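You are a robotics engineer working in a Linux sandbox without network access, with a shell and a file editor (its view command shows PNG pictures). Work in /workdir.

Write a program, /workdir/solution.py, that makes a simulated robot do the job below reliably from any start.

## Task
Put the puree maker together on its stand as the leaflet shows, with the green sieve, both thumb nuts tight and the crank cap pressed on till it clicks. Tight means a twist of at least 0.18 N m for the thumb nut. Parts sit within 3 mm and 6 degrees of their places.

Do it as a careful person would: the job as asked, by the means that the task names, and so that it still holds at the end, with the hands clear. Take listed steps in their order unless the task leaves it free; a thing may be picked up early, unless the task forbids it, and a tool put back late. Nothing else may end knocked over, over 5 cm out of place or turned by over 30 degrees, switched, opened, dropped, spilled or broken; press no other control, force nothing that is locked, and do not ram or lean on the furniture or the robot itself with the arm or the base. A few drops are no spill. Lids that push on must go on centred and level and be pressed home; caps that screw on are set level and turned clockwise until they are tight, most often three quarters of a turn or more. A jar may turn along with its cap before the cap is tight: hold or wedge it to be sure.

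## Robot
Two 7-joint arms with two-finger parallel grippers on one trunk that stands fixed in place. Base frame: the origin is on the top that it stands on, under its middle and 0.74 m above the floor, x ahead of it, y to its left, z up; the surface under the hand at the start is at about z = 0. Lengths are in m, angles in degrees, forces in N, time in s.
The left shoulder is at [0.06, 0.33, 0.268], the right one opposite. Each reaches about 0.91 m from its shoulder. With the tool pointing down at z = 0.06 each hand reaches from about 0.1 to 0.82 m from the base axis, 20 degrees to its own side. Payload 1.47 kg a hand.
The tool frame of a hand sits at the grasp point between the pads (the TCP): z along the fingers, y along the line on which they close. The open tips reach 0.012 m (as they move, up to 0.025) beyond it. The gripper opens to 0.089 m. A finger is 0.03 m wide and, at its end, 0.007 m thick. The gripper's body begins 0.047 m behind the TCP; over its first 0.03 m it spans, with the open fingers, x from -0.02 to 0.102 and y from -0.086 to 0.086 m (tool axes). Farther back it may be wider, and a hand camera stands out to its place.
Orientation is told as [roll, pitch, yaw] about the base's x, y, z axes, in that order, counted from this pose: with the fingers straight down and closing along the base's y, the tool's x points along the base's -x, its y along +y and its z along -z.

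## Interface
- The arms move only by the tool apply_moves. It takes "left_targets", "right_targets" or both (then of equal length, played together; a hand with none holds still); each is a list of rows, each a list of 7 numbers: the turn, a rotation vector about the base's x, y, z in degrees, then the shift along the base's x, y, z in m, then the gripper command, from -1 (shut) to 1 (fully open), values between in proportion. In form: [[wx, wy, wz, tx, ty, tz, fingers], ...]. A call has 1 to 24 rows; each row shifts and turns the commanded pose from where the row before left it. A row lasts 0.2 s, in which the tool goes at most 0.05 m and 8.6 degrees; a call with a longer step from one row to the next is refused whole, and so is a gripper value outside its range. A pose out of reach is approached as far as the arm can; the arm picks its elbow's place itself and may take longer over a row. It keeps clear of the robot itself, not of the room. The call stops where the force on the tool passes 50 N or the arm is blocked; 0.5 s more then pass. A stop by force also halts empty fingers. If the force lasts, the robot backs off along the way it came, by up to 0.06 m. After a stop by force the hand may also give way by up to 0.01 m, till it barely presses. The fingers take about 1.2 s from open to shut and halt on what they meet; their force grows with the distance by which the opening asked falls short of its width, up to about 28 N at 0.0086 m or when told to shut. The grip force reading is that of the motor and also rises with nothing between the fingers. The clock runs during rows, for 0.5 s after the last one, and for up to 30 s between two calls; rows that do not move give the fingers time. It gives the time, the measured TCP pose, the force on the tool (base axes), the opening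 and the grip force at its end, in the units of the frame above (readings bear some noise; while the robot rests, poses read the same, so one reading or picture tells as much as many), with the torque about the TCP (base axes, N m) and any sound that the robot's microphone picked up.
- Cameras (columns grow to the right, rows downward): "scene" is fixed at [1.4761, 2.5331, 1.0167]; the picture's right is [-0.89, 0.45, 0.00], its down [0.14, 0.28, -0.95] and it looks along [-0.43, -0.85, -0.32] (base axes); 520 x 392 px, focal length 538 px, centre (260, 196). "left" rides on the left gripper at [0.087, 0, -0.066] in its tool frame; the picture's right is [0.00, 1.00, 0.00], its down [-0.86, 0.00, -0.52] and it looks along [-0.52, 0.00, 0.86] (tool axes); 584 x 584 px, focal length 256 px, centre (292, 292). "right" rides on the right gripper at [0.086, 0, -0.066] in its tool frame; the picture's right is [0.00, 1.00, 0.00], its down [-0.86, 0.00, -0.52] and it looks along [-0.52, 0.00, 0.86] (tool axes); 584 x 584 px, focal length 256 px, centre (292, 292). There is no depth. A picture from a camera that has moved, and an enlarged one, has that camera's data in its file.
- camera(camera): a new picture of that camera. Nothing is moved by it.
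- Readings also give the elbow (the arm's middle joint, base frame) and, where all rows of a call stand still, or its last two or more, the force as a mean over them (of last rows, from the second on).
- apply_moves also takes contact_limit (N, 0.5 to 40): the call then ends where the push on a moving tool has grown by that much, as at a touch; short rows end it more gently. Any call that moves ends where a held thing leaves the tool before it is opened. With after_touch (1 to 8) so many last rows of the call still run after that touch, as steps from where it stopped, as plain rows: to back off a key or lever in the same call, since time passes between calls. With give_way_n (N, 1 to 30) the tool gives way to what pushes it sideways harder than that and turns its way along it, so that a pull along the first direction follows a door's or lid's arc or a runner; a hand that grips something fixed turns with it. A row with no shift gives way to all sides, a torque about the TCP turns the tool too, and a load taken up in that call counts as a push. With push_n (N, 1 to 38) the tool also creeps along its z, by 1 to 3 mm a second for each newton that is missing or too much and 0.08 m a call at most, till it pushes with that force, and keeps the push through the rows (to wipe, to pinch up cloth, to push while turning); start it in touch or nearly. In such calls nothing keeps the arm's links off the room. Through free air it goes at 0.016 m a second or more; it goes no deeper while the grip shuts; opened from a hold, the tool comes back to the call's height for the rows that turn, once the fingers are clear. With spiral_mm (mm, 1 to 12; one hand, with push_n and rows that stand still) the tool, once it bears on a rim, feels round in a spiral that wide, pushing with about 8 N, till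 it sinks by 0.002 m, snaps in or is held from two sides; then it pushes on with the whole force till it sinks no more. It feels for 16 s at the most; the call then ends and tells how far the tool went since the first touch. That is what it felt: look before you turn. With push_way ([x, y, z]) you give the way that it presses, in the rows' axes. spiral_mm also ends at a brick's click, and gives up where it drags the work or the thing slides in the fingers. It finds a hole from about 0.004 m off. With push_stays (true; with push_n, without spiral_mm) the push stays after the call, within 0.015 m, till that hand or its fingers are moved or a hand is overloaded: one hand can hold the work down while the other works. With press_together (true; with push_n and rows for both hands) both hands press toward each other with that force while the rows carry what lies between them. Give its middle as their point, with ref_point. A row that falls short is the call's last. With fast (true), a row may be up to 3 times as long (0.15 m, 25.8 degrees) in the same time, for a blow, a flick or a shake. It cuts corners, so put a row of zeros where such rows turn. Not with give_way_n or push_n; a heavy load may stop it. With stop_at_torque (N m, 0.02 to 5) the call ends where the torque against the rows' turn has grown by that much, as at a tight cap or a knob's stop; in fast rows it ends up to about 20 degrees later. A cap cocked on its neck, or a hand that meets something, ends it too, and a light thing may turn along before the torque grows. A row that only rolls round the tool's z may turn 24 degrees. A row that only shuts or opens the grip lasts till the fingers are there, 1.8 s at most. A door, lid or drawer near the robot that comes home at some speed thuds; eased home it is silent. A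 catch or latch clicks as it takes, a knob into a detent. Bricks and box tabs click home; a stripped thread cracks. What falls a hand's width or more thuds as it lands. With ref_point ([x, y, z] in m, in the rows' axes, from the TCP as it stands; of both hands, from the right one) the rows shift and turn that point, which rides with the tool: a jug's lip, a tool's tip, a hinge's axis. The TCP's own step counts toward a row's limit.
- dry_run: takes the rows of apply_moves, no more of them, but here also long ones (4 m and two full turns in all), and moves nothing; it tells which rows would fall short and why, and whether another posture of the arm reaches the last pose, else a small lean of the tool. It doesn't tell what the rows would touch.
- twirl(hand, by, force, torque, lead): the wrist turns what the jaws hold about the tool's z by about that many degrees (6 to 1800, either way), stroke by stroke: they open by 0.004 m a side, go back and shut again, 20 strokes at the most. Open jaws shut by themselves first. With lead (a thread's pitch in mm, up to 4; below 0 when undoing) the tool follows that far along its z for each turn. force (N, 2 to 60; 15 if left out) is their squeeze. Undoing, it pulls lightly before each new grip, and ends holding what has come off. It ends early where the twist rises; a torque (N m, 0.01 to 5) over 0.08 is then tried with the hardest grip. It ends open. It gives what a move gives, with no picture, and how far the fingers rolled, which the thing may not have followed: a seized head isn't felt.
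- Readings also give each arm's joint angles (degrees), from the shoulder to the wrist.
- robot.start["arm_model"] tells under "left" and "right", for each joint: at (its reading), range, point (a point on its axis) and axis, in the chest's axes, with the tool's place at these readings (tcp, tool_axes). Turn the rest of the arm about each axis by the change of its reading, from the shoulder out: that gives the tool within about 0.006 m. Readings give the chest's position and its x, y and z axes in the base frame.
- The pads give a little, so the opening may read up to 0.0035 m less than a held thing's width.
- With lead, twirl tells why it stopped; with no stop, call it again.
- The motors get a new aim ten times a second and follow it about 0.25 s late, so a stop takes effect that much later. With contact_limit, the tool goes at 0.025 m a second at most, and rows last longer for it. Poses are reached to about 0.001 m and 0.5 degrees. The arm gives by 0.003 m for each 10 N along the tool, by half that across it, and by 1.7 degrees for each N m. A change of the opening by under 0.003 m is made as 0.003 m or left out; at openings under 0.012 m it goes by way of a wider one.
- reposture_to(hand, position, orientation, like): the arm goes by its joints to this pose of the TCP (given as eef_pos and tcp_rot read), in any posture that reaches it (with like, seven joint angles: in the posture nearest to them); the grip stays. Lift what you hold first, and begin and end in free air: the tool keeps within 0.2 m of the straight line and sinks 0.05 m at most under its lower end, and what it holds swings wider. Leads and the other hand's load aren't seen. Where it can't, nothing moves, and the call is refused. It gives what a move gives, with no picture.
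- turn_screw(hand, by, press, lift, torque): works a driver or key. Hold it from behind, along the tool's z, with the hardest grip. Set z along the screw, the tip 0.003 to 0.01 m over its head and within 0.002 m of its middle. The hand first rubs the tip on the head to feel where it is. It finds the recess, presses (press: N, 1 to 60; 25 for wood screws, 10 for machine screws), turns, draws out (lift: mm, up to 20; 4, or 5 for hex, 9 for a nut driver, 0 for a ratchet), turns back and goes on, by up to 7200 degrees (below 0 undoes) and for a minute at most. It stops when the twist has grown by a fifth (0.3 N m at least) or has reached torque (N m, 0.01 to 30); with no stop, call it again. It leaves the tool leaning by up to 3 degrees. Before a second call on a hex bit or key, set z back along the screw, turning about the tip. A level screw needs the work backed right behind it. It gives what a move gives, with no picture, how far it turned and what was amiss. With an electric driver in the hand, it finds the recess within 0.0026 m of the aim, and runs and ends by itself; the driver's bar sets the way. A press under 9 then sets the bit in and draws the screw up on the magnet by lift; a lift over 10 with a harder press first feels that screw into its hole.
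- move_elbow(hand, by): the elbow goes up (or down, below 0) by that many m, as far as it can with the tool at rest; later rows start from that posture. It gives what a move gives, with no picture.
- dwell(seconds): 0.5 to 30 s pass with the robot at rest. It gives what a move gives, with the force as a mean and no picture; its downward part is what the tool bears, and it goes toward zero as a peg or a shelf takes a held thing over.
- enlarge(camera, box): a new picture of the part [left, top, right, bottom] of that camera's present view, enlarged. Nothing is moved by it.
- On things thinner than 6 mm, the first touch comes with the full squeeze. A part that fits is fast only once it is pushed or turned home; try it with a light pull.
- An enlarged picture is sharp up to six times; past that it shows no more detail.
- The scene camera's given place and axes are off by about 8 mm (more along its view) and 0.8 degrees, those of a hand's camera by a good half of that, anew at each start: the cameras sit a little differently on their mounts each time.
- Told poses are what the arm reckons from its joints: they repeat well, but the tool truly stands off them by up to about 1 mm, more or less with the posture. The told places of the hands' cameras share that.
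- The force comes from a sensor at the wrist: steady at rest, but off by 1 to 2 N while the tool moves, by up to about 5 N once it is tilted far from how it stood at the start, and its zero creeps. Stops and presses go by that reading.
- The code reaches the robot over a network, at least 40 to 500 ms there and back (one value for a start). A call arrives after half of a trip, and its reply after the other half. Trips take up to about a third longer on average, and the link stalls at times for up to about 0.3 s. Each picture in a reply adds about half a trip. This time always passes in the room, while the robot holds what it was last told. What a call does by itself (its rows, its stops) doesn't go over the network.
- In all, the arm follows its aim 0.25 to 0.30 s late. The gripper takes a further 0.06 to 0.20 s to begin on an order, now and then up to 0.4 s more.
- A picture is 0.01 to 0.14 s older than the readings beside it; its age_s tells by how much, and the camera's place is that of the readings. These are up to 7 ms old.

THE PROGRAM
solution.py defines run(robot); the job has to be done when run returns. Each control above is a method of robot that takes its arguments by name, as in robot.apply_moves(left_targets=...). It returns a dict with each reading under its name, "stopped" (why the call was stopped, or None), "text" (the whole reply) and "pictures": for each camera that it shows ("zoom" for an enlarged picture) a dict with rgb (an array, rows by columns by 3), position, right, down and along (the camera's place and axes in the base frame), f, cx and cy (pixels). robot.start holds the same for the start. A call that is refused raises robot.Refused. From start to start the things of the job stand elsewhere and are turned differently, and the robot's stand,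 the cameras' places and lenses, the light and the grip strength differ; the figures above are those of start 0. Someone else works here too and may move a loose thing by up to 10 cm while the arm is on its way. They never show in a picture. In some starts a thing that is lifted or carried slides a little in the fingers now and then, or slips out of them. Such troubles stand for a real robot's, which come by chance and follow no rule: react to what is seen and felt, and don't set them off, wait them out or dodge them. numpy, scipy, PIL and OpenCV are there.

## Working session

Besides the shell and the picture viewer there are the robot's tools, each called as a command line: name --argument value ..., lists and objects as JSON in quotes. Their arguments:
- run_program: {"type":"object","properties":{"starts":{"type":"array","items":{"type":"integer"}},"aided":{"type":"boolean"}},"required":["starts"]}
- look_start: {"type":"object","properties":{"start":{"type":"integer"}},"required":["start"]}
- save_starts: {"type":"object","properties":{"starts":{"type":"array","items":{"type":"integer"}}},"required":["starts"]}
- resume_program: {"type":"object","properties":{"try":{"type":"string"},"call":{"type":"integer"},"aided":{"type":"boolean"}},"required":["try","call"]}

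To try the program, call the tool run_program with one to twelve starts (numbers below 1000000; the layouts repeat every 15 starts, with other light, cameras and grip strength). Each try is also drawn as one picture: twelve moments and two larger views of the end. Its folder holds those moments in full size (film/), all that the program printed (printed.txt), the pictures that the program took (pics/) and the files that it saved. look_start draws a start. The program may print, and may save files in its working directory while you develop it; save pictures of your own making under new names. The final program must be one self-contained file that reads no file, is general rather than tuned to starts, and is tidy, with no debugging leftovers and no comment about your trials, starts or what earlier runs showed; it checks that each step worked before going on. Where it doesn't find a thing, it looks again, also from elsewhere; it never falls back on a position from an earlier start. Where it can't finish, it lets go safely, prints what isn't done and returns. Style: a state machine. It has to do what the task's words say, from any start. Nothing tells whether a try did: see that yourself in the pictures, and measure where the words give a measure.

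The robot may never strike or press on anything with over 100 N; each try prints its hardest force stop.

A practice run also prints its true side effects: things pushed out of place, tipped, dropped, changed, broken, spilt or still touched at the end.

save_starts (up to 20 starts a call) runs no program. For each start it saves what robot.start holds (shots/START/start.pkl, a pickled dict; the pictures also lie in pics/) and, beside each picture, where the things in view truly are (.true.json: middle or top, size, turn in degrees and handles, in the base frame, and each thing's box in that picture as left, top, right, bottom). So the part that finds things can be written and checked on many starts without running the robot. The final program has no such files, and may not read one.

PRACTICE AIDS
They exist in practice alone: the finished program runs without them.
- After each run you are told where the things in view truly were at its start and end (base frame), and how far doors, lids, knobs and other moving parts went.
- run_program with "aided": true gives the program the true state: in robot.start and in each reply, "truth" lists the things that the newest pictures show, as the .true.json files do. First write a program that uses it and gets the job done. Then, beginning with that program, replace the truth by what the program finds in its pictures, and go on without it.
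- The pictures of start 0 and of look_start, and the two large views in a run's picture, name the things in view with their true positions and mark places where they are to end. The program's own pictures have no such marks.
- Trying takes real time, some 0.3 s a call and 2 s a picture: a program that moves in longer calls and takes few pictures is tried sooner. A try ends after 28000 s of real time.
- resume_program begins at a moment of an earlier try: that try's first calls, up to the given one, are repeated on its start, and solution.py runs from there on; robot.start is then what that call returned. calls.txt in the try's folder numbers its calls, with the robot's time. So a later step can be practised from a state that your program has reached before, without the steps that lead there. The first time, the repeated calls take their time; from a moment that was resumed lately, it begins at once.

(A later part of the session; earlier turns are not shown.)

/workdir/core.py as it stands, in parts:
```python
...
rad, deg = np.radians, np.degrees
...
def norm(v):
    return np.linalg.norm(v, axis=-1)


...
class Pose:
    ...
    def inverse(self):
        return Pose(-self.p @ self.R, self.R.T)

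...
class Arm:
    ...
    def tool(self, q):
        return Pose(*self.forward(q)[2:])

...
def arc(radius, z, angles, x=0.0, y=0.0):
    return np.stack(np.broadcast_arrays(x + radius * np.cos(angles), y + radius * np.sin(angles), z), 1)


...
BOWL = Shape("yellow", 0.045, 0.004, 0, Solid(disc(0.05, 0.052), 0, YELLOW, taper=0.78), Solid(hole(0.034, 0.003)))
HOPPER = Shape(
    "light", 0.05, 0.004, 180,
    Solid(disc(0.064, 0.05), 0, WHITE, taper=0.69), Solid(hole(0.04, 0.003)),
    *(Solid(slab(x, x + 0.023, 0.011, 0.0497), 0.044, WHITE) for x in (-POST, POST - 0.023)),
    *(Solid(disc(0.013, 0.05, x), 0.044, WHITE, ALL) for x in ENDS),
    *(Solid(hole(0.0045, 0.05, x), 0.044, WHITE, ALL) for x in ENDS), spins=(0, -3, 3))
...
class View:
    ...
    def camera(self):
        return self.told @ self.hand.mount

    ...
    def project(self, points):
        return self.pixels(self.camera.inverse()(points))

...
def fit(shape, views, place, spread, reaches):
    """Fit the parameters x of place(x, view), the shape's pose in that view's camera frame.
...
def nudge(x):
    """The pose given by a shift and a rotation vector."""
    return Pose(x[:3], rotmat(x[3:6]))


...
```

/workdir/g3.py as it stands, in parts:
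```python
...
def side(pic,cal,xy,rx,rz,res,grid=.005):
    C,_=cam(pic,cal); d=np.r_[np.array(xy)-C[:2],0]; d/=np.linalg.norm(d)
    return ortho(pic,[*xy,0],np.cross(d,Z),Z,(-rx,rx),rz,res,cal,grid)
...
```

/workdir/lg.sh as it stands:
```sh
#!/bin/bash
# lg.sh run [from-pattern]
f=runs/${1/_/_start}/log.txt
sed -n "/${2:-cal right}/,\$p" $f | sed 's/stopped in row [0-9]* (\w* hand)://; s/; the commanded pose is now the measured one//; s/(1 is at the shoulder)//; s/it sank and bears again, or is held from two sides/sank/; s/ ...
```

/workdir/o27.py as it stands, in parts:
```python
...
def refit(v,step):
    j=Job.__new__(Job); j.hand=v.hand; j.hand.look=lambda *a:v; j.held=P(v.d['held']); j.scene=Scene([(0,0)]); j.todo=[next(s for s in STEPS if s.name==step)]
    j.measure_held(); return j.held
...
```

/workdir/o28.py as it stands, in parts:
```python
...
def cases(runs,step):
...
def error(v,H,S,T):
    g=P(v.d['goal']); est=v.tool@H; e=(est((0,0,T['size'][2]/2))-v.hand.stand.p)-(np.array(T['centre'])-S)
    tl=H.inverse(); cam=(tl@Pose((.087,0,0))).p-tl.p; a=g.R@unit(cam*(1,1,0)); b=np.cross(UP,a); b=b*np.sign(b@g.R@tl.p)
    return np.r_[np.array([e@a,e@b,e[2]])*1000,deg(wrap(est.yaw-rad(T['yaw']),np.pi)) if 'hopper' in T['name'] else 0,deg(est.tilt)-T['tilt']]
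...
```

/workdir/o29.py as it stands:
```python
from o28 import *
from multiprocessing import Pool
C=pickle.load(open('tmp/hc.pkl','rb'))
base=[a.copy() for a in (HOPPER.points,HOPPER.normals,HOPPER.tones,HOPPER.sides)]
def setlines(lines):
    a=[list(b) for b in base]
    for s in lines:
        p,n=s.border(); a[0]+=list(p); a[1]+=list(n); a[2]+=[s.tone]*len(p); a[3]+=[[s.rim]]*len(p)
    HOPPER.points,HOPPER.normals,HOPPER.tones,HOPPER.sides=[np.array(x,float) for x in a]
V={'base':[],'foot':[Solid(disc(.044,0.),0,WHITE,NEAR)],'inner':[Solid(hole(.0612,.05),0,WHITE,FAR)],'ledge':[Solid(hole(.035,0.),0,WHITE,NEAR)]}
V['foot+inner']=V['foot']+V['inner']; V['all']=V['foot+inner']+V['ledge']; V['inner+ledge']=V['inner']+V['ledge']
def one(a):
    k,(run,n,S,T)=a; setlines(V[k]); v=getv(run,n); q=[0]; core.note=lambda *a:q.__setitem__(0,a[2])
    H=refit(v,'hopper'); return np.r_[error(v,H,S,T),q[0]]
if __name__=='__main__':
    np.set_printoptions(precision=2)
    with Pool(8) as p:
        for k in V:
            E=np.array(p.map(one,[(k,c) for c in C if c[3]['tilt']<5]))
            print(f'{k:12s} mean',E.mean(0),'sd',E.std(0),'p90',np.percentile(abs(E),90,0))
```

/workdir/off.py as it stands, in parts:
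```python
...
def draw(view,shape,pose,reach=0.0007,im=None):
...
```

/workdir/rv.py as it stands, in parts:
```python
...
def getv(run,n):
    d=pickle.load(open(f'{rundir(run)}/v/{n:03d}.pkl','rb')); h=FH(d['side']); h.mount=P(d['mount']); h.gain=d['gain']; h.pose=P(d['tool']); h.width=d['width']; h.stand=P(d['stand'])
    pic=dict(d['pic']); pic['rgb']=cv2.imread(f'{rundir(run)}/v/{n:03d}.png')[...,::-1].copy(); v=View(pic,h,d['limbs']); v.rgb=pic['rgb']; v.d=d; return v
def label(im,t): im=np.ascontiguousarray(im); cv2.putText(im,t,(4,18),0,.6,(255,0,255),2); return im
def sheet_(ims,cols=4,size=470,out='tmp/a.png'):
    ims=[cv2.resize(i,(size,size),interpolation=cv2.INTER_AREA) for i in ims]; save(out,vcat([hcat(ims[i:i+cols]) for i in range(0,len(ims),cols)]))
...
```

```bash
cd /workdir && cat > o30.py <<'E'
from o29 import *
def two(c):
    run,n,S,T=c; v=getv(run,n); setlines([]); H=refit(v,'hopper'); e0=error(v,P(v.d['held']),S,T); e1=error(v,H,S,T); setlines(V['all'])
    fr=v.camera.inverse()@v.tool
    x,q=fit(HOPPER,[v],lambda x,_:fr@H@nudge(x),(.01,.01,.01,.1,.1,.1),(.004,.002,.001,.0005,.0005)); H2=H@nudge(x); e2=error(v,H2,S,T)
    wall=lambda H:(H.inverse()((0,0,.015)))
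    r=lambda H:norm(wall(H)[:2])*1000-(wall(H)[2]-.0345)*1000*np.tan(rad(29))
    return f"{run:8s}{n:3d} {v.hand.side[0]} prior{e0[:3]} fit{e1[:4]} free{e2} q{q:.2f} wall r {r(H):.1f} {r(H2):.1f} mount{v.hand.mount.p*1000}",e2
if __name__=='__main__':
    with Pool(2) as p: R=p.map(two,[c for c in C if c[3]['tilt']<5])
    for r in R: print(r[0])
    E=np.array([r[1] for r in R]); print(np.median(E,0),np.percentile(abs(E),90,0))
E
python3 o30.py
```

```text
020_31   36 l prior[-0.0  1.0  0.1] fit[ 0.1  1.0 -0.0 -0.4] free[ 0.1  1.2  0.0 -0.4 -0.5] q0.74 wall r 53.2 53.2 mount[-1.4  0.2 -4.8]
020_32   25 l prior[-1.2 -0.2  0.3] fit[-0.8  0.3 -0.3  0.2] free[-0.6  0.9  0.0  0.4  1.0] q0.76 wall r 53.2 52.5 mount[-1.8  2.6  3.4]
020_34   32 l prior[-0.4  0.6 -0.2] fit[-0.4  0.6 -0.1 -0.2] free[-0.3  0.7 -0.0 -0.1 -0.5] q0.88 wall r 53.1 53.0 mount[ 3.0  1.5 -3.7]
020_35   49 l prior[-0.4 -1.4 -0.7] fit[ 0.3 -3.0 -1.9 -0.4] free[ 0.4 -0.7 -0.1 -0.1  0.1] q0.79 wall r 54.3 53.6 mount[-2.0  5.8 -6.9]
020_35   60 l prior[ 0.6  0.3 -0.9] fit[ 0.5  0.6 -1.0  0.6] free[ 0.8  1.7 -0.2  0.3  0.3] q0.61 wall r 52.2 52.0 mount[-2.0  5.8 -6.9]
020_36   31 l prior[-0.1  0.7 -0.5] fit[-0.0  0.8 -0.4  0.6] free[ 0.1  1.5 -0.0  0.7 -0.4] q0.71 wall r 53.2 52.8 mount[-1.2  2.2 -2.4]
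020_37   39 r prior[-0.6 -1.1  0.5] fit[-0.5 -0.9  0.5 -0.1] free[-0.4 -0.0  0.7 -0.1  0.2] q0.71 wall r 54.2 53.2 mount[ 4.3  1.4 -3.0]
020_38   25 l prior[-0.9 -1.3  0.6] fit[-0.9 -1.3  0.5  0.4] free[-0.7  0.6  1.2 -0.3  0.2] q0.78 wall r 54.1 52.6 mount[-1.3  1.7 -3.6]
020_40   32 r prior[-0.4 -0.8 -0.1] fit[-0.6 -0.6 -0.2 -0.7] free[-0.4  0.9  0.0 -0.2  0.4] q0.74 wall r 53.3 51.4 mount[ -2.2   7.2 -11.1]
020_43   26 l prior[-0.8  0.6  3.7] fit[-0.6  1.3  1.9  0.2] free[-0.1  0.4 -0.0  0.1 -0.3] q0.77 wall r 53.2 52.1 mount[ 4.2 -1.4  2.2]
020_44   36 l prior[-0.8 -0.9 -0.3] fit[ 0.1 -0.3 -0.4  0.0] free[ 0.3  0.3  0.0  0.2  0.2] q0.88 wall r 53.1 52.8 mount[ 3.6  1.9  0.5]
020_48   31 l prior[-0.0 -1.1  0.0] fit[-0.1 -1.0  0.2 -0.2] free[ 0.5  0.7 -0.3 -0.2  0.5] q0.70 wall r 54.1 51.5 mount[-1.8  3.3  3.4]
021_41   32 l prior[-0.5 -0.3 -0.1] fit[ 0.2  0.2 -0.6  0.1] free[ 0.3  0.2 -0.6  0.1 -0.1] q0.82 wall r 52.4 52.3 mount[-0.7 -2.7 -2.1]
021_45   43 l prior[-0.3  0.5 -1.2] fit[-0.3  0.5 -1.0  0.2] free[ 0.1  2.0 -1.0  0.1 -0.3] q0.81 wall r 54.1 52.1 mount[ 0.5 -2.3  1.9]
021_46   32 r prior[-0.1 -0.5 -0.0] fit[-0.2 -0.5  0.0 -0.4] free[ 0.0  0.2  0.2 -0.2 -0.2] q0.77 wall r 54.8 54.0 mount[ 4.9  2.6 -4.5]
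021_46   33 r prior[ 1.1  0.0 -0.0] fit[-0.5 -2.5 -2.2  0.2] free[-0.1  0.4 -0.1  0.5 -0.4] q0.77 wall r 55.2 54.1 mount[ 4.9  2.6 -4.5]
021_46   34 r prior[ 0.4 -2.4 -2.0] fit[ 0.2 -2.5 -1.7  0.1] free[ 0.6  0.7  0.4  0.4  0.0] q0.76 wall r 55.4 54.0 mount[ 4.9  2.6 -4.5]
021_46   42 r prior[ 1.9 -1.8  0.4] fit[-0.2 -4.6 -2.0  0.7] free[-0.2 -3.6 -1.5  0.4  1.2] q0.62 wall r 54.6 54.0 mount[ 4.9  2.6 -4.5]
021_46   43 r prior[ 0.8 -3.9 -2.3] fit[ 0.2 -3.9 -1.9  0.9] free[ 0.2 -2.6 -1.5  0.9  0.5] q0.71 wall r 54.6 53.5 mount[ 4.9  2.6 -4.5]
021_46   44 r prior[ 0.6 -4.4 -2.1] fit[ 0.0 -4.3 -1.9 -0.1] free[ 0.1 -2.9 -1.3 -0.1  0.6] q0.67 wall r 54.6 53.4 mount[ 4.9  2.6 -4.5]
021_46   52 l prior[-0.7  0.9  3.7] fit[-0.1 -2.6 -1.3 -0.2] free[-0.0  0.5  0.0  0.6 -0.4] q0.75 wall r 54.6 52.6 mount[-1.7 -3.9  1.5]
021_46   63 l prior[-0.4  0.8  0.1] fit[-0.4  1.2 -0.3  0.9] free[-0.2  1.7  0.0  0.8 -0.5] q0.65 wall r 52.6 52.5 mount[-1.7 -3.9  1.5]
021_47   25 l prior[-0.2  0.4  0.7] fit[-0.2  0.4  0.6  0.1] free[ 0.1  1.5  0.7  0.1  0.5] q0.72 wall r 53.7 52.5 mount[-1.1  3.9  7.1]
021_49   32 l prior[ 0.3  0.1 -0.2] fit[ 0.5  0.5 -0.1  0.1] free[ 0.7  1.1  0.4  0.3  0.5] q0.85 wall r 52.2 52.1 mount[ 1.6  1.5 -9.7]
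021_50   43 l prior[ 0.3  0.7  0.4] fit[ 0.4  0.8  0.3 -0.4] free[ 0.5  1.1  0.5 -0.3 -0.6] q0.85 wall r 53.2 53.1 mount[-0.3  1.1 -0.4]
021_51   31 l prior[-0.3 -0.6 -0.7] fit[-0.2 -0.5 -0.7  0.0] free[-0.1 -0.1 -0.4  0.2 -0.3] q0.83 wall r 52.4 52.3 mount[ 2.2 -0.4 -1.9]
021_52   38 r prior[-1.1 -1.2  0.6] fit[-1.6 -1.4  0.7 -0.8] free[-0.7  0.7  0.7  0.1 -0.2] q0.65 wall r 53.8 50.9 mount[-0.8 -2.8  0.4]
021_52   48 l prior[-0.1 -0.3 -0.6] fit[-0.1 -0.3 -0.7 -0.1] free[ 0.3  1.4 -0.3 -0.4  0.4] q0.76 wall r 54.0 52.1 mount[-2.0  7.7 -9.2]
021_53   25 l prior[-0.7 -0.9  0.4] fit[-0.6 -0.6  0.2 -0.6] free[-0.3  0.6  0.5 -0.5  0.1] q0.73 wall r 53.9 52.5 mount[ 0.2  0.9 -6.9]
021_54   33 r prior[ 0.9 -0.0  6.6] fit[ 0.2 -4.6 -2.8  2.2] free[ 0.2 -1.9 -0.9  2.2  0.7] q0.73 wall r 54.2 53.8 mount[ 2.8  4.8  4.3]
021_54   45 l prior[-1.4 -0.5 81.5] fit[-1.4 -0.5 81.5 -0.8] free[-1.4  0.9 83.9  3.7  1.9] q0.07 wall r 54.0 55.5 mount[-2.0  1.6  3.8]
021_54   53 r prior[-1.4 -1.8 -0.7] fit[-0.6 -1.2 -0.9  0.7] free[ 1.0 -0.4 -1.0  0.2  0.1] q0.87 wall r 52.5 51.2 mount[ 2.8  4.8  4.3]
021_56   32 l prior[-0.5 -0.7 -1.0] fit[ 0.2 -0.8 -1.1 -1.1] free[ 0.7  0.5  0.0 -0.6 -0.5] q0.70 wall r 54.4 53.1 mount[-0.7  1.8 -2.4]
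021_57   34 r prior[-0.9 -1.9 -0.4] fit[-0.8 -1.9 -0.4 -0.5] free[-0.3  0.4  0.5 -0.6  0.6] q0.81 wall r 54.3 52.3 mount[-0.0  0.8 -8.3]
024_105  39 l prior[-1.1  1.2 -0.5] fit[-1.0  1.3 -0.6  0.2] free[-1.0  1.5 -0.4  0.3  0.5] q0.71 wall r 52.9 52.9 mount[ 1.7 -1.6 -1.5]
024_112  39 r prior[ 0.6 -1.2  0.8] fit[-0.1 -1.5  0.8 -0.4] free[ 0.8  0.6  0.8  0.3 -0.5] q0.64 wall r 54.1 51.3 mount[ 0.5 -1.1  4.5]
024_112  40 r prior[ 1.7 -1.2  0.3] fit[-0.6 -3.1 -0.9  0.0] free[ 0.2  0.8  0.6 -0.3 -0.3] q0.62 wall r 54.5 51.3 mount[ 0.5 -1.1  4.5]
024_112  41 r prior[-0.0 -3.1 -1.8] fit[-0.4 -3.1 -1.6  0.4] free[ 0.5  0.9 -0.1  0.1  0.1] q0.62 wall r 54.6 51.3 mount[ 0.5 -1.1  4.5]
024_112  49 l prior[-0.3 -0.7 -0.2] fit[-0.3 -0.8 -0.2 -0.5] free[-0.1  0.5  0.3  0.1 -0.4] q0.73 wall r 53.9 52.7 mount[ 0.1 -4.0  2.9]
024_113  25 l prior[-0.2 -0.8 -0.8] fit[-0.2 -0.8 -0.7 -0.7] free[ 0.3  1.7 -0.1 -0.6  0.1] q0.72 wall r 54.3 51.9 mount[-3.0  0.7  6.0]
024_114  33 r prior[ 0.5 -0.3  1.4] fit[-0.3 -0.0  0.8 -1.8] free[ 0.6  0.2  0.4  0.1 -0.4] q0.66 wall r 54.0 53.1 mount[-3.5 -2.0 -6.9]
024_114  43 l prior[-0.8  0.9  3.2] fit[-0.5 -1.5 -1.5  0.1] free[-0.4  0.3 -0.2 -0.0 -0.3] q0.73 wall r 53.6 52.3 mount[-3.7  2.9 -4.8]
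024_115  32 r prior[-0.2 -1.5  0.4] fit[ 0.2 -1.2  0.3 -0.7] free[ 0.2 -0.8  0.2 -0.4  0.3] q0.60 wall r 53.0 52.2 mount[ 2.0 -2.9 -9.0]
024_116  34 l prior[-1.2 -0.4 -1.5] fit[-0.6 -0.2 -1.2 -0.1] free[-0.5  0.8 -0.7  0.0 -0.4] q0.79 wall r 53.1 52.5 mount[-1.2 -0.4  8.3]
024_117  31 r prior[ 0.9 -1.5  0.4] fit[ 0.4 -1.7  0.4 -1.1] free[ 0.5 -3.0 -1.0  0.0  0.6] q0.60 wall r 54.0 53.5 mount[ 2.0  0.9 -4.7]
024_117  41 r prior[-0.3 -0.6  0.2] fit[-0.1 -0.5 -0.1  0.9] free[-0.2 -0.6  0.1  0.6 -0.2] q0.76 wall r 54.4 54.2 mount[ 2.0  0.9 -4.7]
024_118  26 l prior[ 0.2 -0.5 -0.5] fit[ 0.1 -0.3 -0.6  0.2] free[ 0.3  0.9 -0.3  0.3 -0.6] q0.77 wall r 54.0 52.7 mount[ 2.5  0.2 -5.2]
024_119  38 l prior[ 0.1  0.3  0.2] fit[ 0.6  0.6  0.4  0.2] free[ 0.7  0.8  0.5  0.3 -0.7] q0.77 wall r 53.0 52.9 mount[ 2.1  1.1  0.8]
024_120  39 l prior[ 0.4  0.3 -0.2] fit[ 0.4  0.4 -0.2 -0.0] free[ 0.5  0.9  0.1  0.1 -0.3] q0.69 wall r 52.6 52.5 mount[ 5.5  0.5  1.2]
024_121  32 r prior[-0.3 -1.9 -0.3] fit[-0.2 -1.7 -0.5  0.7] free[ 0.0  0.0 -0.0  0.4 -0.2] q0.79 wall r 53.8 51.7 mount[ 0.4 -1.4  3.7]
[ 0.1  0.6  0.0  0.1 -0.0] [ 0.7  1.9  1.1  0.6  0.6]
```

```bash
cd /workdir && cat t_track.py; ls runs | grep 022; for r in runs/022*; do echo $r; grep -i -E "track|scheme|HOPPER" $r/log.txt | cut -c1-200 | head -14; done
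```

```text
early_steps=lambda *a:[]
def _seat3(j):
    h=j.hand; j.measure_held(); rng=np.random.default_rng(1)
    goal=j.plan.goal.shifted((j.entry+.03)*UP); tool=goal@j.held.inverse(); ears=np.array([(-POST,0,.044),(POST,0,.044)])
    def err(): e=(goal.inverse()@h.pose@j.held)(ears)-ears; return e[:,:2]*1e3
    def down(d,**k): h.play([[0,0,0,0,0,-d,h.grip]],**k)
    def half(g,k):
        m=h.pose.toward(g,k).at_height(g.p[2]); h.move(m)
    for rep in range(3):
        a=rng.uniform(0,7); far=Pose(tool.p+(.05*np.cos(a),.05*np.sin(a),.02),turn(2,rad(rng.uniform(-15,15)))@tool.R)
        for S in range(4):
            h.move(far); h.move(tool.shifted(.012*UP),step=.03); out=[err()]
            if S==0:
                h.move(tool.shifted(.01*UP)); out.append(err()); h.touch(h.pose.toward(tool.shifted(-.035*UP),.22))
            if S==1:
                for z in(.009,.006,.003): h.move(tool.shifted(z*UP)); out.append(err())
                down(.003,contact_limit=5)
            if S==2:
                for z in(.009,.006,.003): half(tool.shifted(z*UP),.6); out.append(err())
                down(.003,contact_limit=5)
            if S==3:
                down(.003); out.append(err()); down(.003); out.append(err()); down(.003); out.append(err()); down(.003,contact_limit=5)
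            out.append(err()); note('TRACK',S,' '.join(f'{norm(e).max():.1f}' for e in out),'|',' '.join(_fmt(e.round(1)) for e in (out[0],out[1],out[-1])))
    j.held=None; j.todo.clear()
Job.seat=_seat3
_init=Job.__init__
def _init2(j,r): _init(j,r); j.todo=[STEPS[1]]
Job.__init__=_init2
022_start10
022_start13
022_start7
022_start9
runs/022_start10
112s c52 v15 HOPPER right cost 0.71  0 [31 48 23 90 2 21 50] [20 36 35 96 10 59 -15] ()
140s c69 v19 TRACK 0 0.5 0.4 0.2 | [-0.10 -0.50 -0.10 -0.20] [-0.00 -0.40 -0.00 -0.10] [-0.20 -0.10 -0.20 0.20]
147s c75 v19 TRACK 1 1.8 1.0 0.8 1.1 0.5 | [1.1 -1.4 1.1 -0.50] [-0.80 0.70 -0.80 0.00] [0.10 -0.30 0.10 0.50]
154s c81 v19 TRACK 2 1.7 0.3 0.8 0.6 0.5 | [0.10 -1.3 0.10 -1.7] [-0.20 0.00 -0.20 -0.30] [0.10 -0.40 0.10 -0.50]
161s c87 v19 TRACK 3 0.2 0.6 0.8 0.8 0.5 | [-0.10 -0.10 -0.20 0.10] [-0.20 0.00 -0.20 0.60] [-0.40 -0.20 -0.40 0.40]
166s c91 v19 TRACK 0 0.5 0.5 0.2 | [0.50 0.20 0.50 0.20] [-0.20 0.50 -0.20 0.10] [-0.10 -0.20 -0.10 -0.20]
174s c97 v19 TRACK 1 1.1 0.9 0.6 0.9 0.9 | [1.00 -0.40 1.00 -0.20] [-0.80 0.20 -0.80 0.40] [-0.30 0.10 -0.30 -0.80]
181s c103 v19 TRACK 2 0.6 0.6 0.5 0.4 0.2 | [0.20 -0.20 0.20 -0.60] [0.00 -0.50 0.00 -0.60] [-0.10 0.20 -0.10 0.10]
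188s c109 v19 TRACK 3 1.5 1.2 1.0 1.0 1.0 | [0.30 -1.1 0.30 -1.5] [0.40 -1.00 0.40 -1.1] [0.10 -1.00 0.10 -1.00]
192s c113 v19 TRACK 0 1.3 1.2 0.8 | [0.30 -1.2 0.30 -1.2] [-0.10 1.2 -0.20 1.1] [0.70 0.50 0.70 0.40]
199s c119 v19 TRACK 1 0.8 1.0 0.5 0.5 0.3 | [0.40 0.80 0.40 0.70] [-0.60 -0.70 -0.60 -0.80] [-0.30 -0.10 -0.30 -0.20]
206s c125 v19 TRACK 2 0.7 0.4 1.0 0.7 0.5 | [-0.10 0.70 -0.10 0.00] [-0.20 0.30 -0.20 -0.40] [-0.30 -0.10 -0.30 -0.40]
214s c131 v19 TRACK 3 1.1 0.8 0.9 0.9 1.2 | [0.20 -0.40 0.20 -1.1] [0.10 -0.20 0.10 -0.80] [0.40 -0.50 0.40 -1.1]
runs/022_start13
89s c47 v15 HOPPER left cost 0.49  0 [-17 18 9 124 -1 67 -85] [-4 5 -35 129 -9 73 -110] ()
113s c64 v19 TRACK 0 0.7 0.7 0.4 | [0.30 0.10 0.30 -0.60] [-0.40 -0.50 -0.40 0.60] [0.10 0.10 0.10 -0.30]
120s c70 v19 TRACK 1 0.6 1.2 0.9 0.8 0.6 | [0.00 -0.50 0.00 -0.60] [-0.20 1.00 -0.20 1.2] [0.00 0.40 0.00 0.60]
126s c76 v19 TRACK 2 0.5 1.1 0.6 0.3 0.4 | [0.10 -0.50 0.10 0.30] [-0.50 -0.10 -0.50 0.90] [0.30 0.10 0.30 -0.30]
133s c82 v19 TRACK 3 0.7 0.7 1.1 1.1 1.1 | [-0.50 -0.50 -0.50 -0.30] [-0.30 -0.60 -0.30 -0.10] [-0.60 -0.90 -0.60 -0.50]
138s c86 v19 TRACK 0 0.8 1.2 1.2 | [-0.50 -0.70 -0.50 0.40] [1.1 0.50 1.1 -0.30] [1.2 0.00 1.2 -0.40]
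145s c92 v19 TRACK 1 1.3 0.6 1.0 0.7 0.5 | [1.00 0.70 1.00 0.90] [-0.20 -0.60 -0.20 -0.50] [-0.10 0.30 -0.10 0.50]
152s c98 v19 TRACK 2 0.4 0.5 0.5 0.8 0.5 | [0.30 0.40 0.30 0.20] [-0.30 -0.40 -0.30 0.10] [-0.00 0.50 -0.00 -0.50]
158s c104 v19 TRACK 3 1.8 1.3 1.1 1.0 1.1 | [1.00 1.5 1.00 0.20] [0.50 1.2 0.50 0.40] [0.60 0.90 0.60 0.10]
162s c108 v19 TRACK 0 0.8 1.0 0.4 | [-0.20 -0.40 -0.20 -0.80] [-0.30 1.00 -0.30 0.60] [-0.10 0.40 -0.10 0.30]
170s c114 v19 TRACK 1 1.0 0.7 0.4 0.2 1.1 | [0.90 0.40 0.90 -0.00] [0.50 0.50 0.50 0.10] [-0.30 1.1 -0.30 1.00]
178s c120 v19 TRACK 2 1.2 0.7 0.6 0.9 1.1 | [1.1 -0.30 1.1 -0.50] [0.40 0.60 0.40 0.20] [0.60 0.90 0.60 0.50]
186s c126 v19 TRACK 3 0.8 1.8 1.4 1.5 1.7 | [0.40 0.70 0.40 0.00] [1.4 1.00 1.4 0.30] [1.4 0.80 1.4 0.10]
runs/022_start7
109s c51 v15 HOPPER right cost 0.92  0 [36 6 0 143 37 49 -50] [24 8 13 125 -6 76 -95] ()
138s c68 v19 TRACK 0 0.8 0.9 0.8 | [-0.60 -0.60 -0.60 -0.40] [0.70 0.10 0.70 0.60] [0.40 0.20 0.40 0.70]
146s c74 v19 TRACK 1 0.5 0.8 0.8 0.9 0.6 | [0.10 -0.50 0.10 -0.30] [-0.10 -0.80 -0.10 -0.30] [0.20 0.60 0.20 -0.40]
153s c80 v19 TRACK 2 1.3 1.2 1.1 0.4 0.5 | [-0.20 -0.30 -0.20 -1.3] [0.30 1.2 0.30 0.20] [0.30 -0.30 0.30 0.20]
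161s c86 v19 TRACK 3 0.6 0.9 0.7 1.3 1.1 | [-0.20 -0.60 -0.20 -0.40] [-0.40 -0.80 -0.40 -0.30] [-0.40 -1.00 -0.40 -0.50]
166s c90 v19 TRACK 0 1.1 1.3 0.4 | [-0.80 0.60 -0.80 0.80] [0.20 -1.3 0.20 -0.50] [-0.10 -0.40 -0.10 0.10]
174s c96 v19 TRACK 1 0.8 1.1 0.7 0.7 1.0 | [0.60 0.00 0.60 0.50] [-1.00 -0.60 -1.00 0.20] [-0.40 0.10 -0.40 0.90]
182s c102 v19 TRACK 2 0.9 1.0 1.0 0.9 0.7 | [-0.30 0.60 -0.30 0.80] [-0.30 -0.90 -0.30 -0.50] [-0.40 -0.60 -0.40 -0.20]
189s c108 v19 TRACK 3 0.8 0.7 0.7 0.7 0.9 | [-0.70 0.40 -0.70 -0.30] [-0.50 -0.00 -0.50 -0.40] [-0.70 -0.20 -0.70 -0.60]
194s c112 v19 TRACK 0 0.5 0.6 0.3 | [-0.40 0.10 -0.40 0.30] [0.10 -0.60 0.10 -0.40] [0.00 -0.20 0.00 -0.30]
202s c118 v19 TRACK 1 0.3 0.7 0.7 0.5 0.4 | [-0.10 -0.20 -0.10 0.30] [0.10 0.70 0.10 -0.30] [-0.20 -0.30 -0.20 0.10]
210s c124 v19 TRACK 2 0.8 1.5 1.1 0.8 0.5 | [-0.30 -0.00 -0.30 -0.70] [-0.90 0.40 -0.90 1.2] [-0.30 0.30 -0.30 -0.40]
217s c130 v19 TRACK 3 0.7 0.7 0.7 0.7 0.6 | [0.20 0.70 0.20 -0.00] [0.20 0.60 0.20 -0.10] [0.20 0.60 0.20 -0.20]
runs/022_start9
96s c52 v15 HOPPER right cost 1.1  0 [21 58 26 67 8 55 0] [1 26 53 121 13 33 10] ()
117s c69 v19 TRACK 0 0.5 0.3 0.8 | [-0.20 -0.20 -0.20 -0.40] [-0.30 0.10 -0.30 -0.10] [-0.20 0.70 -0.20 0.70]
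123s c75 v19 TRACK 1 0.6 0.4 1.0 0.1 0.4 | [0.40 -0.20 0.40 -0.40] [-0.20 0.20 -0.20 0.30] [-0.30 0.20 -0.30 0.20]
128s c81 v19 TRACK 2 0.8 0.5 1.4 0.4 0.7 | [0.60 -0.50 0.60 -0.40] [-0.20 -0.40 -0.20 -0.40] [-0.50 0.30 -0.60 0.40]
134s c87 v19 TRACK 3 1.5 0.8 0.7 0.6 0.6 | [1.4 0.20 1.4 0.30] [0.30 0.60 0.30 0.70] [0.40 0.40 0.40 0.50]
138s c91 v19 TRACK 0 1.2 0.8 0.7 | [-1.00 0.20 -1.00 0.60] [-0.50 -0.60 -0.50 0.00] [0.00 -0.70 0.00 -0.00]
143s c97 v19 TRACK 1 1.0 1.6 1.0 0.8 0.5 | [-0.80 0.30 -0.80 0.70] [1.3 -0.10 1.3 -0.90] [0.10 -0.20 0.10 0.50]
149s c103 v19 TRACK 2 1.2 1.4 0.8 0.5 0.5 | [-1.00 -0.70 -1.00 -0.10] [-0.30 0.20 -0.30 1.4] [0.00 -0.30 0.00 -0.50]
154s c109 v19 TRACK 3 0.7 1.1 0.6 0.9 0.9 | [-0.70 -0.20 -0.70 0.20] [-0.50 0.60 -0.50 1.00] [-0.40 0.40 -0.40 0.70]
158s c113 v19 TRACK 0 0.4 0.6 0.2 | [-0.30 0.20 -0.30 -0.00] [0.50 -0.10 0.50 -0.30] [0.20 0.10 0.20 -0.10]
163s c119 v19 TRACK 1 0.7 0.7 1.0 0.7 0.9 | [-0.40 0.60 -0.40 0.10] [0.30 -0.30 0.30 0.60] [0.70 -0.10 0.70 0.50]
169s c125 v19 TRACK 2 1.2 0.7 0.9 0.4 0.7 | [-0.10 0.60 -0.10 1.2] [-0.50 -0.50 -0.50 -0.10] [-0.40 -0.60 -0.40 -0.20]
174s c131 v19 TRACK 3 1.5 1.3 1.2 1.0 0.9 | [-1.4 0.40 -1.4 0.20] [-1.00 0.80 -1.00 0.30] [-0.30 0.80 -0.30 0.30]
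```

```bash
cd /workdir && cat > o31.py <<'E'
from o28 import *
C=cases(['020','021','024'],'bowl'); pickle.dump(C,open('tmp/bc.pkl','wb')); ims=[]
for run,n,S,T in C:
    v=getv(run,n); H=refit(v,'bowl'); e=error(v,H,S,T); print(run,n,v.hand.side[0],error(v,P(v.d['held']),S,T),e,T['tilt'])
    if norm(e[:2])>1.7 and len(ims)<3:
        im=draw(v,BOWL,v.tool@H)
        for r,z,c in((.034,.003,(255,0,0)),(.036,0,(255,128,0)),(.047,.052,(0,160,0))):
            for p in v.project((v.tool@H)(arc(r,z,np.linspace(0,6.28,90)))): cv2.circle(im,tuple(np.round(p*4).astype(int)),4,c,-1,cv2.LINE_AA,2)
        ims.append(label(im,f'{run} {n} {e}'))
sheet_(ims,3,600)
E
python3 o31.py
```

```text
020_31 26 r [-2.7 -1.2 -0.9  0.0 -0.6] [-3.0 -1.6 -0.9  0.0 -0.7] 1
020_32 19 l [-1.5 -1.6 -2.2  0.0  0.6] [-1.7 -2.3 -2.3  0.0  0.3] 1
020_34 26 l [-1.3 -2.2 -1.1  0.0 -0.8] [-1.3 -2.3 -1.2  0.0 -0.5] 1
020_35 43 l [ 0.1 -0.5 -1.2  0.0 -0.1] [ 0.3 -0.6 -0.9  0.0  0.1] 1
020_36 25 l [-1.3 -0.5 -0.4  0.0 -0.0] [-1.7 -1.2 -0.8  0.0  0.0] 1
020_37 33 r [-0.7 -1.1  0.1  0.0 -0.4] [-0.6 -1.0  0.2  0.0 -0.3] 1
020_38 19 l [-1.9 -0.8 -0.4  0.0 -0.7] [-2.1 -1.1 -0.4  0.0 -0.4] 1
020_40 26 l [-1.8 -2.1 -1.6  0.0 -0.2] [-1.2 -0.9 -1.2  0.0 -0.1] 1
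020_43 20 l [-1.8 -2.5 -2.6  0.0  0.1] [-3.0 -2.3 -2.4  0.0 -0.5] 1
020_44 30 l [-1.3 -0.7 -0.4  0.0 -0.4] [-1.4 -0.8 -0.4  0.0 -0.3] 1
020_48 25 l [ 0.0 -0.6 -0.5  0.0 -0.3] [-0.0 -0.7 -0.4  0.0 -0.1] 1
021_41 26 r [-1.5 -1.0 -0.7  0.0 -0.4] [-1.4 -1.1 -0.7  0.0 -0.4] 1
021_45 37 l [-0.2  0.1  0.1  0.0 -0.7] [-0.3 -0.0  0.2  0.0 -0.6] 1
021_46 26 r [-1.7  1.1  8.1  0.0 -0.7] [-0.2 -1.0 -1.3  0.0 -0.7] 1
021_47 19 l [-3.1 -0.5 -1.4  0.0 -0.7] [-1.8 -0.7 -1.3  0.0 -0.1] 1
021_49 26 r [-1.4 -1.7 -0.7  0.0 -0.7] [-1.3 -1.8 -0.6  0.0 -0.6] 1
021_50 37 l [-0.6 -0.4 -0.9  0.0 -0.4] [-0.6 -0.5 -0.8  0.0 -0.4] 1
021_51 25 l [-0.2 -0.6 -0.7  0.0 -0.2] [-0.1 -0.7 -0.7  0.0 -0.4] 1
021_52 32 l [-1.9 -0.8 -1.3  0.0 -0.2] [-1.7 -0.5 -1.1  0.0  0.1] 1
021_53 19 l [-1.8 -0.8 -1.2  0.0 -0.4] [-2.0 -1.2 -1.3  0.0 -0.1] 1
021_54 26 l [ 0.1 -0.2 -0.5  0.0 -0.6] [ 0.2 -0.1 -0.4  0.0 -0.4] 1
021_56 26 r [ 0.1 -0.2 -0.4  0.0 -0.2] [-0.0 -0.4 -0.5  0.0 -0.1] 1
021_57 28 r [-0.6 -1.4 -0.8  0.0  0.2] [-0.5 -1.4 -0.6  0.0  0.0] 1
024_105 33 l [-1.2  1.0 -0.9  0.0 -0.6] [-1.9  0.0 -1.3  0.0 -0.4] 1
024_112 33 l [-1.1 -0.8 -0.8  0.0  0.4] [-2.3 -0.3 -0.4  0.0  0.4] 0
024_113 19 l [-1.1 -1.3 -1.3  0.0 -0.3] [-1.1 -1.4 -1.2  0.0  0.0] 1
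024_114 27 l [-0.2 -0.6 -1.1  0.0 -0.3] [-0.1 -0.5 -0.9  0.0 -0.5] 1
024_115 26 l [-0.7 -0.1 -0.4  0.0 -0.3] [-1.5 -1.1 -0.9  0.0  0.2] 1
024_116 28 r [-1.8 -2.8 -2.0  0.0 -0.2] [-1.9 -2.8 -2.0  0.0 -0.2] 1
024_117 25 l [-3.3 -2.3 -1.0  0.0  0.3] [-3.0 -2.4 -1.1  0.0 -0.1] 1
024_118 20 l [-1.2 -1.0 -1.3  0.0 -0.6] [-1.6 -1.5 -1.6  0.0 -0.4] 1
024_119 25 l [-0.8 -1.1 -0.4  0.0 -0.5] [-1.0 -1.4 -0.5  0.0 -0.3] 1
024_120 33 l [-1.7 -1.5 -1.2  0.0 -0.4] [-1.9 -1.8 -1.4  0.0 -0.2] 1
024_121 26 r [-1.7 -2.6 -1.7  0.0 -0.0] [-1.3 -1.9 -1.4  0.0  0.3] 1
```

View /workdir/tmp/a.png

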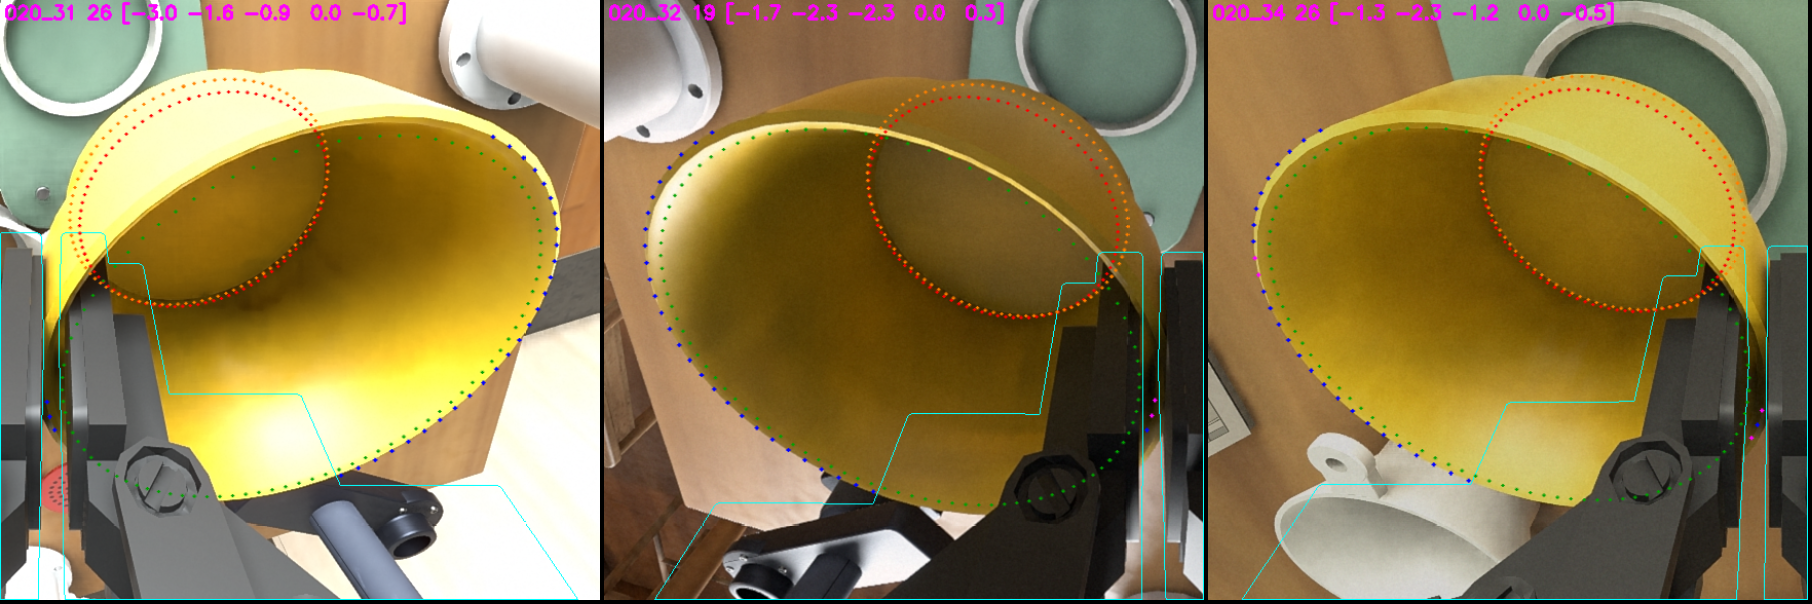

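```bash
cd /workdir && ./lg.sh 024_116 'CRANK left\|CRANK right' 170 | tail -42; echo; ./lg.sh 024_119 'LOST' 170 | sed -n '/CRANK [lr]/,$p' | tail -75
```

```text
891s c304 v67 CRANK right cost 0.61  0 [77 12 -1 141 0 27 -135] [63 24 2 96 -1 60 -100] ()
896s c308 v68   hover [0.96 0.39] 0.04 0.89
902s c311 v69   down [0.26 0.48] -0.09 0.66
906s c314 v70   held 0.0248 0.56 [-0.73 -1.3 0.58] [0.05 -0.47 1.8] 32
911s c316 v70    * apply_moves  the held thing left the tool {'heard': 'thud'}
911s c316 v70   carried False 0.0300 [3 -19 4 21 0 -2 -22]
911s c316 v70   LOST [0.21 0.13 0.20] 0.00
916s c320 v71   search None
919s c322 v72   search None
925s c324 v73   search None
932s c326 v74   search None
937s c328 v75   search None
943s c330 v76   search None
949s c332 v77   search None
960s c336 v78   search None
966s c338 v79   search None
972s c341 v80   search None
978s c343 v81   search None
985s c346 v82   search None
990s c348 v83   search None
1001s c352 v84   search None
1006s c354 v85   search None
1012s c356 v86   search None
1017s c358 v87   search None
1021s c359 v87 end

902s c390 v97   held 0.0229 0.67 [0.00 -0.19 -0.06] [0.04 0.09 -0.01] 8
906s c392 v97   carried True 0.0500 [-78 -59 74 -6 52 36 -39]
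906s c393 v98   held 0.0229 0.77 [-0.08 0.04 0.05] [-0.01 -0.30 0.04] 2
909s c395 v98   touch [-0.01 0.13 -0.03] [-0.20 -0.50 0.00]
923s c406 v102   EXAMINE 3 0.90 90 90 [0.18 0.11 0.0120] -177.8
947s c414 v102 CRANK right cost 7.1 FALLEN 90.0 [59 22 22 126 -15 34 0] [51 8 3 146 -1 27 10]
947s c415 v102    * dry right hand would fall short: row 1, 2, 3 (row 1: the arm would meet the other arm; short by 0.23 m and 0.0 degrees; another posture of the arm rea
947s c415 v102   shun pick
947s c416 v102 REFUSED reposture_to it found no way there; nothing moved
962s c422 v102 REFUSED reposture_to it found no way there; nothing moved
962s c422 v102   shun pick
969s c424 v102 CRANK right cost 12.5 FALLEN 90.0 [59 22 22 126 -15 34 0] [52 7 -6 146 2 26 135]
969s c425 v102    * dry right hand would fall short: row 1, 2, 3 (row 1: the arm would meet the other arm; short by 0.23 m and 0.0 degrees; another posture of the arm rea
969s c425 v102   shun pick
969s c426 v102 REFUSED reposture_to it found no way there; nothing moved
984s c432 v102 REFUSED reposture_to it found no way there; nothing moved
984s c432 v102   shun pick
991s c434 v102 CRANK right cost 17.5 FALLEN 90.0 [59 22 22 126 -15 34 0] [52 7 -6 146 2 26 135]
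991s c435 v102    * dry right hand would fall short: row 1, 2, 3 (row 1: the arm would meet the other arm; short by 0.23 m and 0.0 degrees; another posture of the arm rea
991s c435 v102   shun pick
991s c436 v102 REFUSED reposture_to it found no way there; nothing moved
1007s c442 v102 REFUSED reposture_to it found no way there; nothing moved
1007s c442 v102   shun pick
1014s c444 v102 CRANK right cost 22.5 FALLEN 90.0 [59 22 22 126 -15 34 0] [52 7 -6 146 2 26 135]
1014s c445 v102    * dry right hand would fall short: row 1, 2, 3 (row 1: the arm would meet the other arm; short by 0.231 m and 0.0 degrees; another posture of the arm r
1014s c445 v102   shun pick
1014s c446 v102 REFUSED reposture_to it found no way there; nothing moved
1028s c452 v102 REFUSED reposture_to it found no way there; nothing moved
1028s c452 v102   shun pick
1035s c454 v102 CRANK right cost 27.5 FALLEN 90.0 [59 22 22 126 -15 34 0] [52 7 -6 146 2 26 135]
1035s c455 v102    * dry right hand would fall short: row 1, 2, 3 (row 1: the arm would meet the other arm; short by 0.229 m and 0.0 degrees; another posture of the arm r
1035s c455 v102   shun pick
1035s c456 v102 REFUSED reposture_to it found no way there; nothing moved
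1050s c462 v102 REFUSED reposture_to it found no way there; nothing moved
1050s c462 v102   shun pick
1057s c464 v102 CRANK right cost 32.5 FALLEN 90.0 [59 22 22 126 -15 34 0] [52 7 -6 146 2 26 135]
1057s c465 v102    * dry right hand would fall short: row 1, 2, 3 (row 1: the arm would meet the other arm; short by 0.231 m and 0.0 degrees; another posture of the arm r
1057s c465 v102   shun pick
1057s c466 v102 REFUSED reposture_to it found no way there; nothing moved
1070s c472 v102 REFUSED reposture_to it found no way there; nothing moved
1070s c472 v102   shun pick
1076s c474 v102 CRANK right cost 37.5 FALLEN 90.0 [59 22 22 126 -15 34 0] [52 7 -6 146 2 26 135]
1076s c475 v102    * dry right hand would fall short: row 1, 2, 3 (row 1: the arm would meet the other arm; short by 0.231 m and 0.0 degrees; another posture of the arm r
1076s c475 v102   shun pick
1076s c476 v102 REFUSED reposture_to it found no way there; nothing moved
1091s c482 v102 REFUSED reposture_to it found no way there; nothing moved
1091s c482 v102   shun pick
1098s c484 v102 CRANK right cost 42.5 FALLEN 90.0 [59 22 22 126 -15 34 0] [52 7 -6 146 2 26 135]
1098s c485 v102    * dry right hand would fall short: row 1, 2, 3 (row 1: the arm would meet the other arm; short by 0.23 m and 0.0 degrees; another posture of the arm re
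1098s c485 v102   shun pick
1098s c486 v102 REFUSED reposture_to it found no way there; nothing moved
1114s c492 v102 REFUSED reposture_to it found no way there; nothing moved
1114s c492 v102   shun pick
1121s c494 v102 CRANK right cost 47.5 FALLEN 90.0 [59 22 22 126 -15 34 0] [52 7 -6 146 2 26 135]
1121s c495 v102    * dry right hand would fall short: row 1, 2, 3 (row 1: the arm would meet the other arm; short by 0.23 m and 0.0 degrees; another posture of the arm re
1121s c495 v102   shun pick
1121s c496 v102 REFUSED reposture_to it found no way there; nothing moved
1138s c502 v102 REFUSED reposture_to it found no way there; nothing moved
1138s c502 v102   shun pick
1144s c504 v102 CRANK right cost 52.5 FALLEN 90.0 [59 22 22 126 -15 34 0] [52 7 -6 146 2 26 135]
1144s c505 v102    * dry right hand would fall short: row 1, 2, 3 (row 1: the arm would meet the other arm; short by 0.229 m and 0.0 degrees; another posture of the arm r
1144s c505 v102   shun pick
1144s c506 v102 REFUSED reposture_to it found no way there; nothing moved
1161s c512 v102 REFUSED reposture_to it found no way there; nothing moved
1161s c512 v102   shun pick
1167s c514 v102 CRANK right cost 57.5 FALLEN 90.0 [59 22 22 126 -15 34 0] [52 7 -6 146 2 26 135]
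1167s c515 v102    * dry right hand would fall short: row 1, 2, 3 (row 1: the arm would meet the other arm; short by 0.228 m and 0.0 degrees; another posture of the arm r
1167s c515 v102   shun pick
1167s c516 v102 REFUSED reposture_to it found no way there; nothing moved
1183s c522 v102 REFUSED reposture_to it found no way there; nothing moved
1183s c522 v102   shun pick
1190s c524 v102 CRANK right cost 62.5 FALLEN 90.0 [59 22 22 126 -15 34 0] [52 7 -6 146 2 26 135]
1190s c525 v102    * dry right hand would fall short: row 1, 2, 3 (row 1: the arm would meet the other arm; short by 0.23 m and 0.0 degrees; another posture of the arm re
1190s c525 v102   shun pick
1197s c528 v102 end
```

```bash
cd /workdir && ./lg.sh 024_119 'LOST' 230 | sed -n '/CRANK [lr]/,$p' | head -40; python3 rv.py 024_116 -71 -73 -74 -77 ; cp tmp/a.png tmp/b.png; python3 rv.py 024_119 -86 -99 -100 -101; python3 -c "
import cv2,numpy as np
cv2.imwrite('tmp/a.png',np.vstack([cv2.imread('tmp/b.png'),cv2.imread('tmp/a.png')]))"
```

```text
747s c304 v77 CRANK left cost 5.1 aside 0 [-46 10 -3 140 1 30 90] [-71 4 -4 149 1 28 90] ()
750s c308 v78   hover [-0.40 0.11] 1.2 0.84
755s c311 v79   down [-0.28 0.20] 0.25 0.76
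758s c314 v80   held 0.0199 0.83 [-0.09 0.21 0.32] [0.03 -0.11 -0.99] 2
762s c316 v80   carried True 0.03 [9 -5 -9 -1 0 6 1]
762s c317 v81   held 0.0199 0.80 [-0.04 0.01 0.07] [0.01 -0.02 -0.03] 2
764s c319 v81   touch [-0.14 0.61 -0.57] [-0.60 -0.20 0.40]
786s c331 v83 CRANK right cost 0.66  0 [75 5 0 151 0 24 -15] [64 24 1 96 0 60 80] ()
790s c335 v84   hover [0.23 0.93] 0.43 0.95
795s c338 v85   down [-0.15 -0.01] -0.34 0.79
798s c341 v86   held 0.0248 0.69 [-0.50 -1.3 0.41] [0.05 -0.95 0.94] 32
802s c343 v86    * apply_moves  the held thing left the tool {}
802s c343 v86   carried False 0.0300 [0 -24 4 26 0 -2 -91]
802s c343 v86   LOST [0.23 0.0985 0.20] 0.00
805s c347 v87   search [0.19 0.11 0.0120]
826s c356 v90   EXAMINE 3 0.89 90 90 [0.18 0.11 0.0120] -177.8
826s c356 v90   ROOM crank cap 0.02
856s c364 v91 CRANK CAP right cost 11.1 aside 0 [76 24 3 121 -2 35 -115] [78 5 -7 150 2 25 -125] ()
856s c365 v91    * dry right hand would fall short: row 1, 2, 3, 4 (row 1: the arm would meet the other arm; short by 0.213 m and 0.0 degrees; another posture of the arm reaches the l
856s c365 v91   shun pick
864s c368 v92 CRANK CAP right cost 13.7 aside 0 [67 25 12 121 -9 35 40] [53 7 2 148 0 25 55] ()
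864s c369 v92    * dry right hand would fall short: row 1, 2, 3, 4 (row 1: the arm would meet the other arm; short by 0.216 m and 0.0 degrees; another posture of the arm reaches the l
864s c369 v92   shun pick
872s c372 v93 CRANK CAP right cost 14.8 aside 0 [76 24 3 121 -2 35 -115] [64 -4 7 162 1 22 -125] ()
872s c373 v93    * dry right hand would fall short: row 1, 2, 3, 4 (row 1: the arm would meet the other arm; short by 0.212 m and 0.0 degrees; another posture of the arm reaches the l
872s c373 v93   shun pick
890s c380 v94 CRANK CAP left cost 13.3 aside 13 [-128 -67 76 175 80 80 25] [-88 6 15 147 9 39 25] ()
894s c384 v95   hover [0.07 0.30] 0.00 1.00
899s c387 v96   down [0.10 -0.11] -0.0000 0.61
902s c390 v97   held 0.0229 0.67 [0.00 -0.19 -0.06] [0.04 0.09 -0.01] 8
906s c392 v97   carried True 0.0500 [-78 -59 74 -6 52 36 -39]
906s c393 v98   held 0.0229 0.77 [-0.08 0.04 0.05] [-0.01 -0.30 0.04] 2
909s c395 v98   touch [-0.01 0.13 -0.03] [-0.20 -0.50 0.00]
923s c406 v102   EXAMINE 3 0.90 90 90 [0.18 0.11 0.0120] -177.8
947s c414 v102 CRANK right cost 7.1 FALLEN 90.0 [59 22 22 126 -15 34 0] [51 8 3 146 -1 27 10]
947s c415 v102    * dry right hand would fall short: row 1, 2, 3 (row 1: the arm would meet the other arm; short by 0.23 m and 0.0 degrees; another posture of the arm reaches the last 
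947s c415 v102   shun pick
947s c416 v102 REFUSED reposture_to it found no way there; nothing moved
962s c422 v102 REFUSED reposture_to it found no way there; nothing moved
962s c422 v102   shun pick
```

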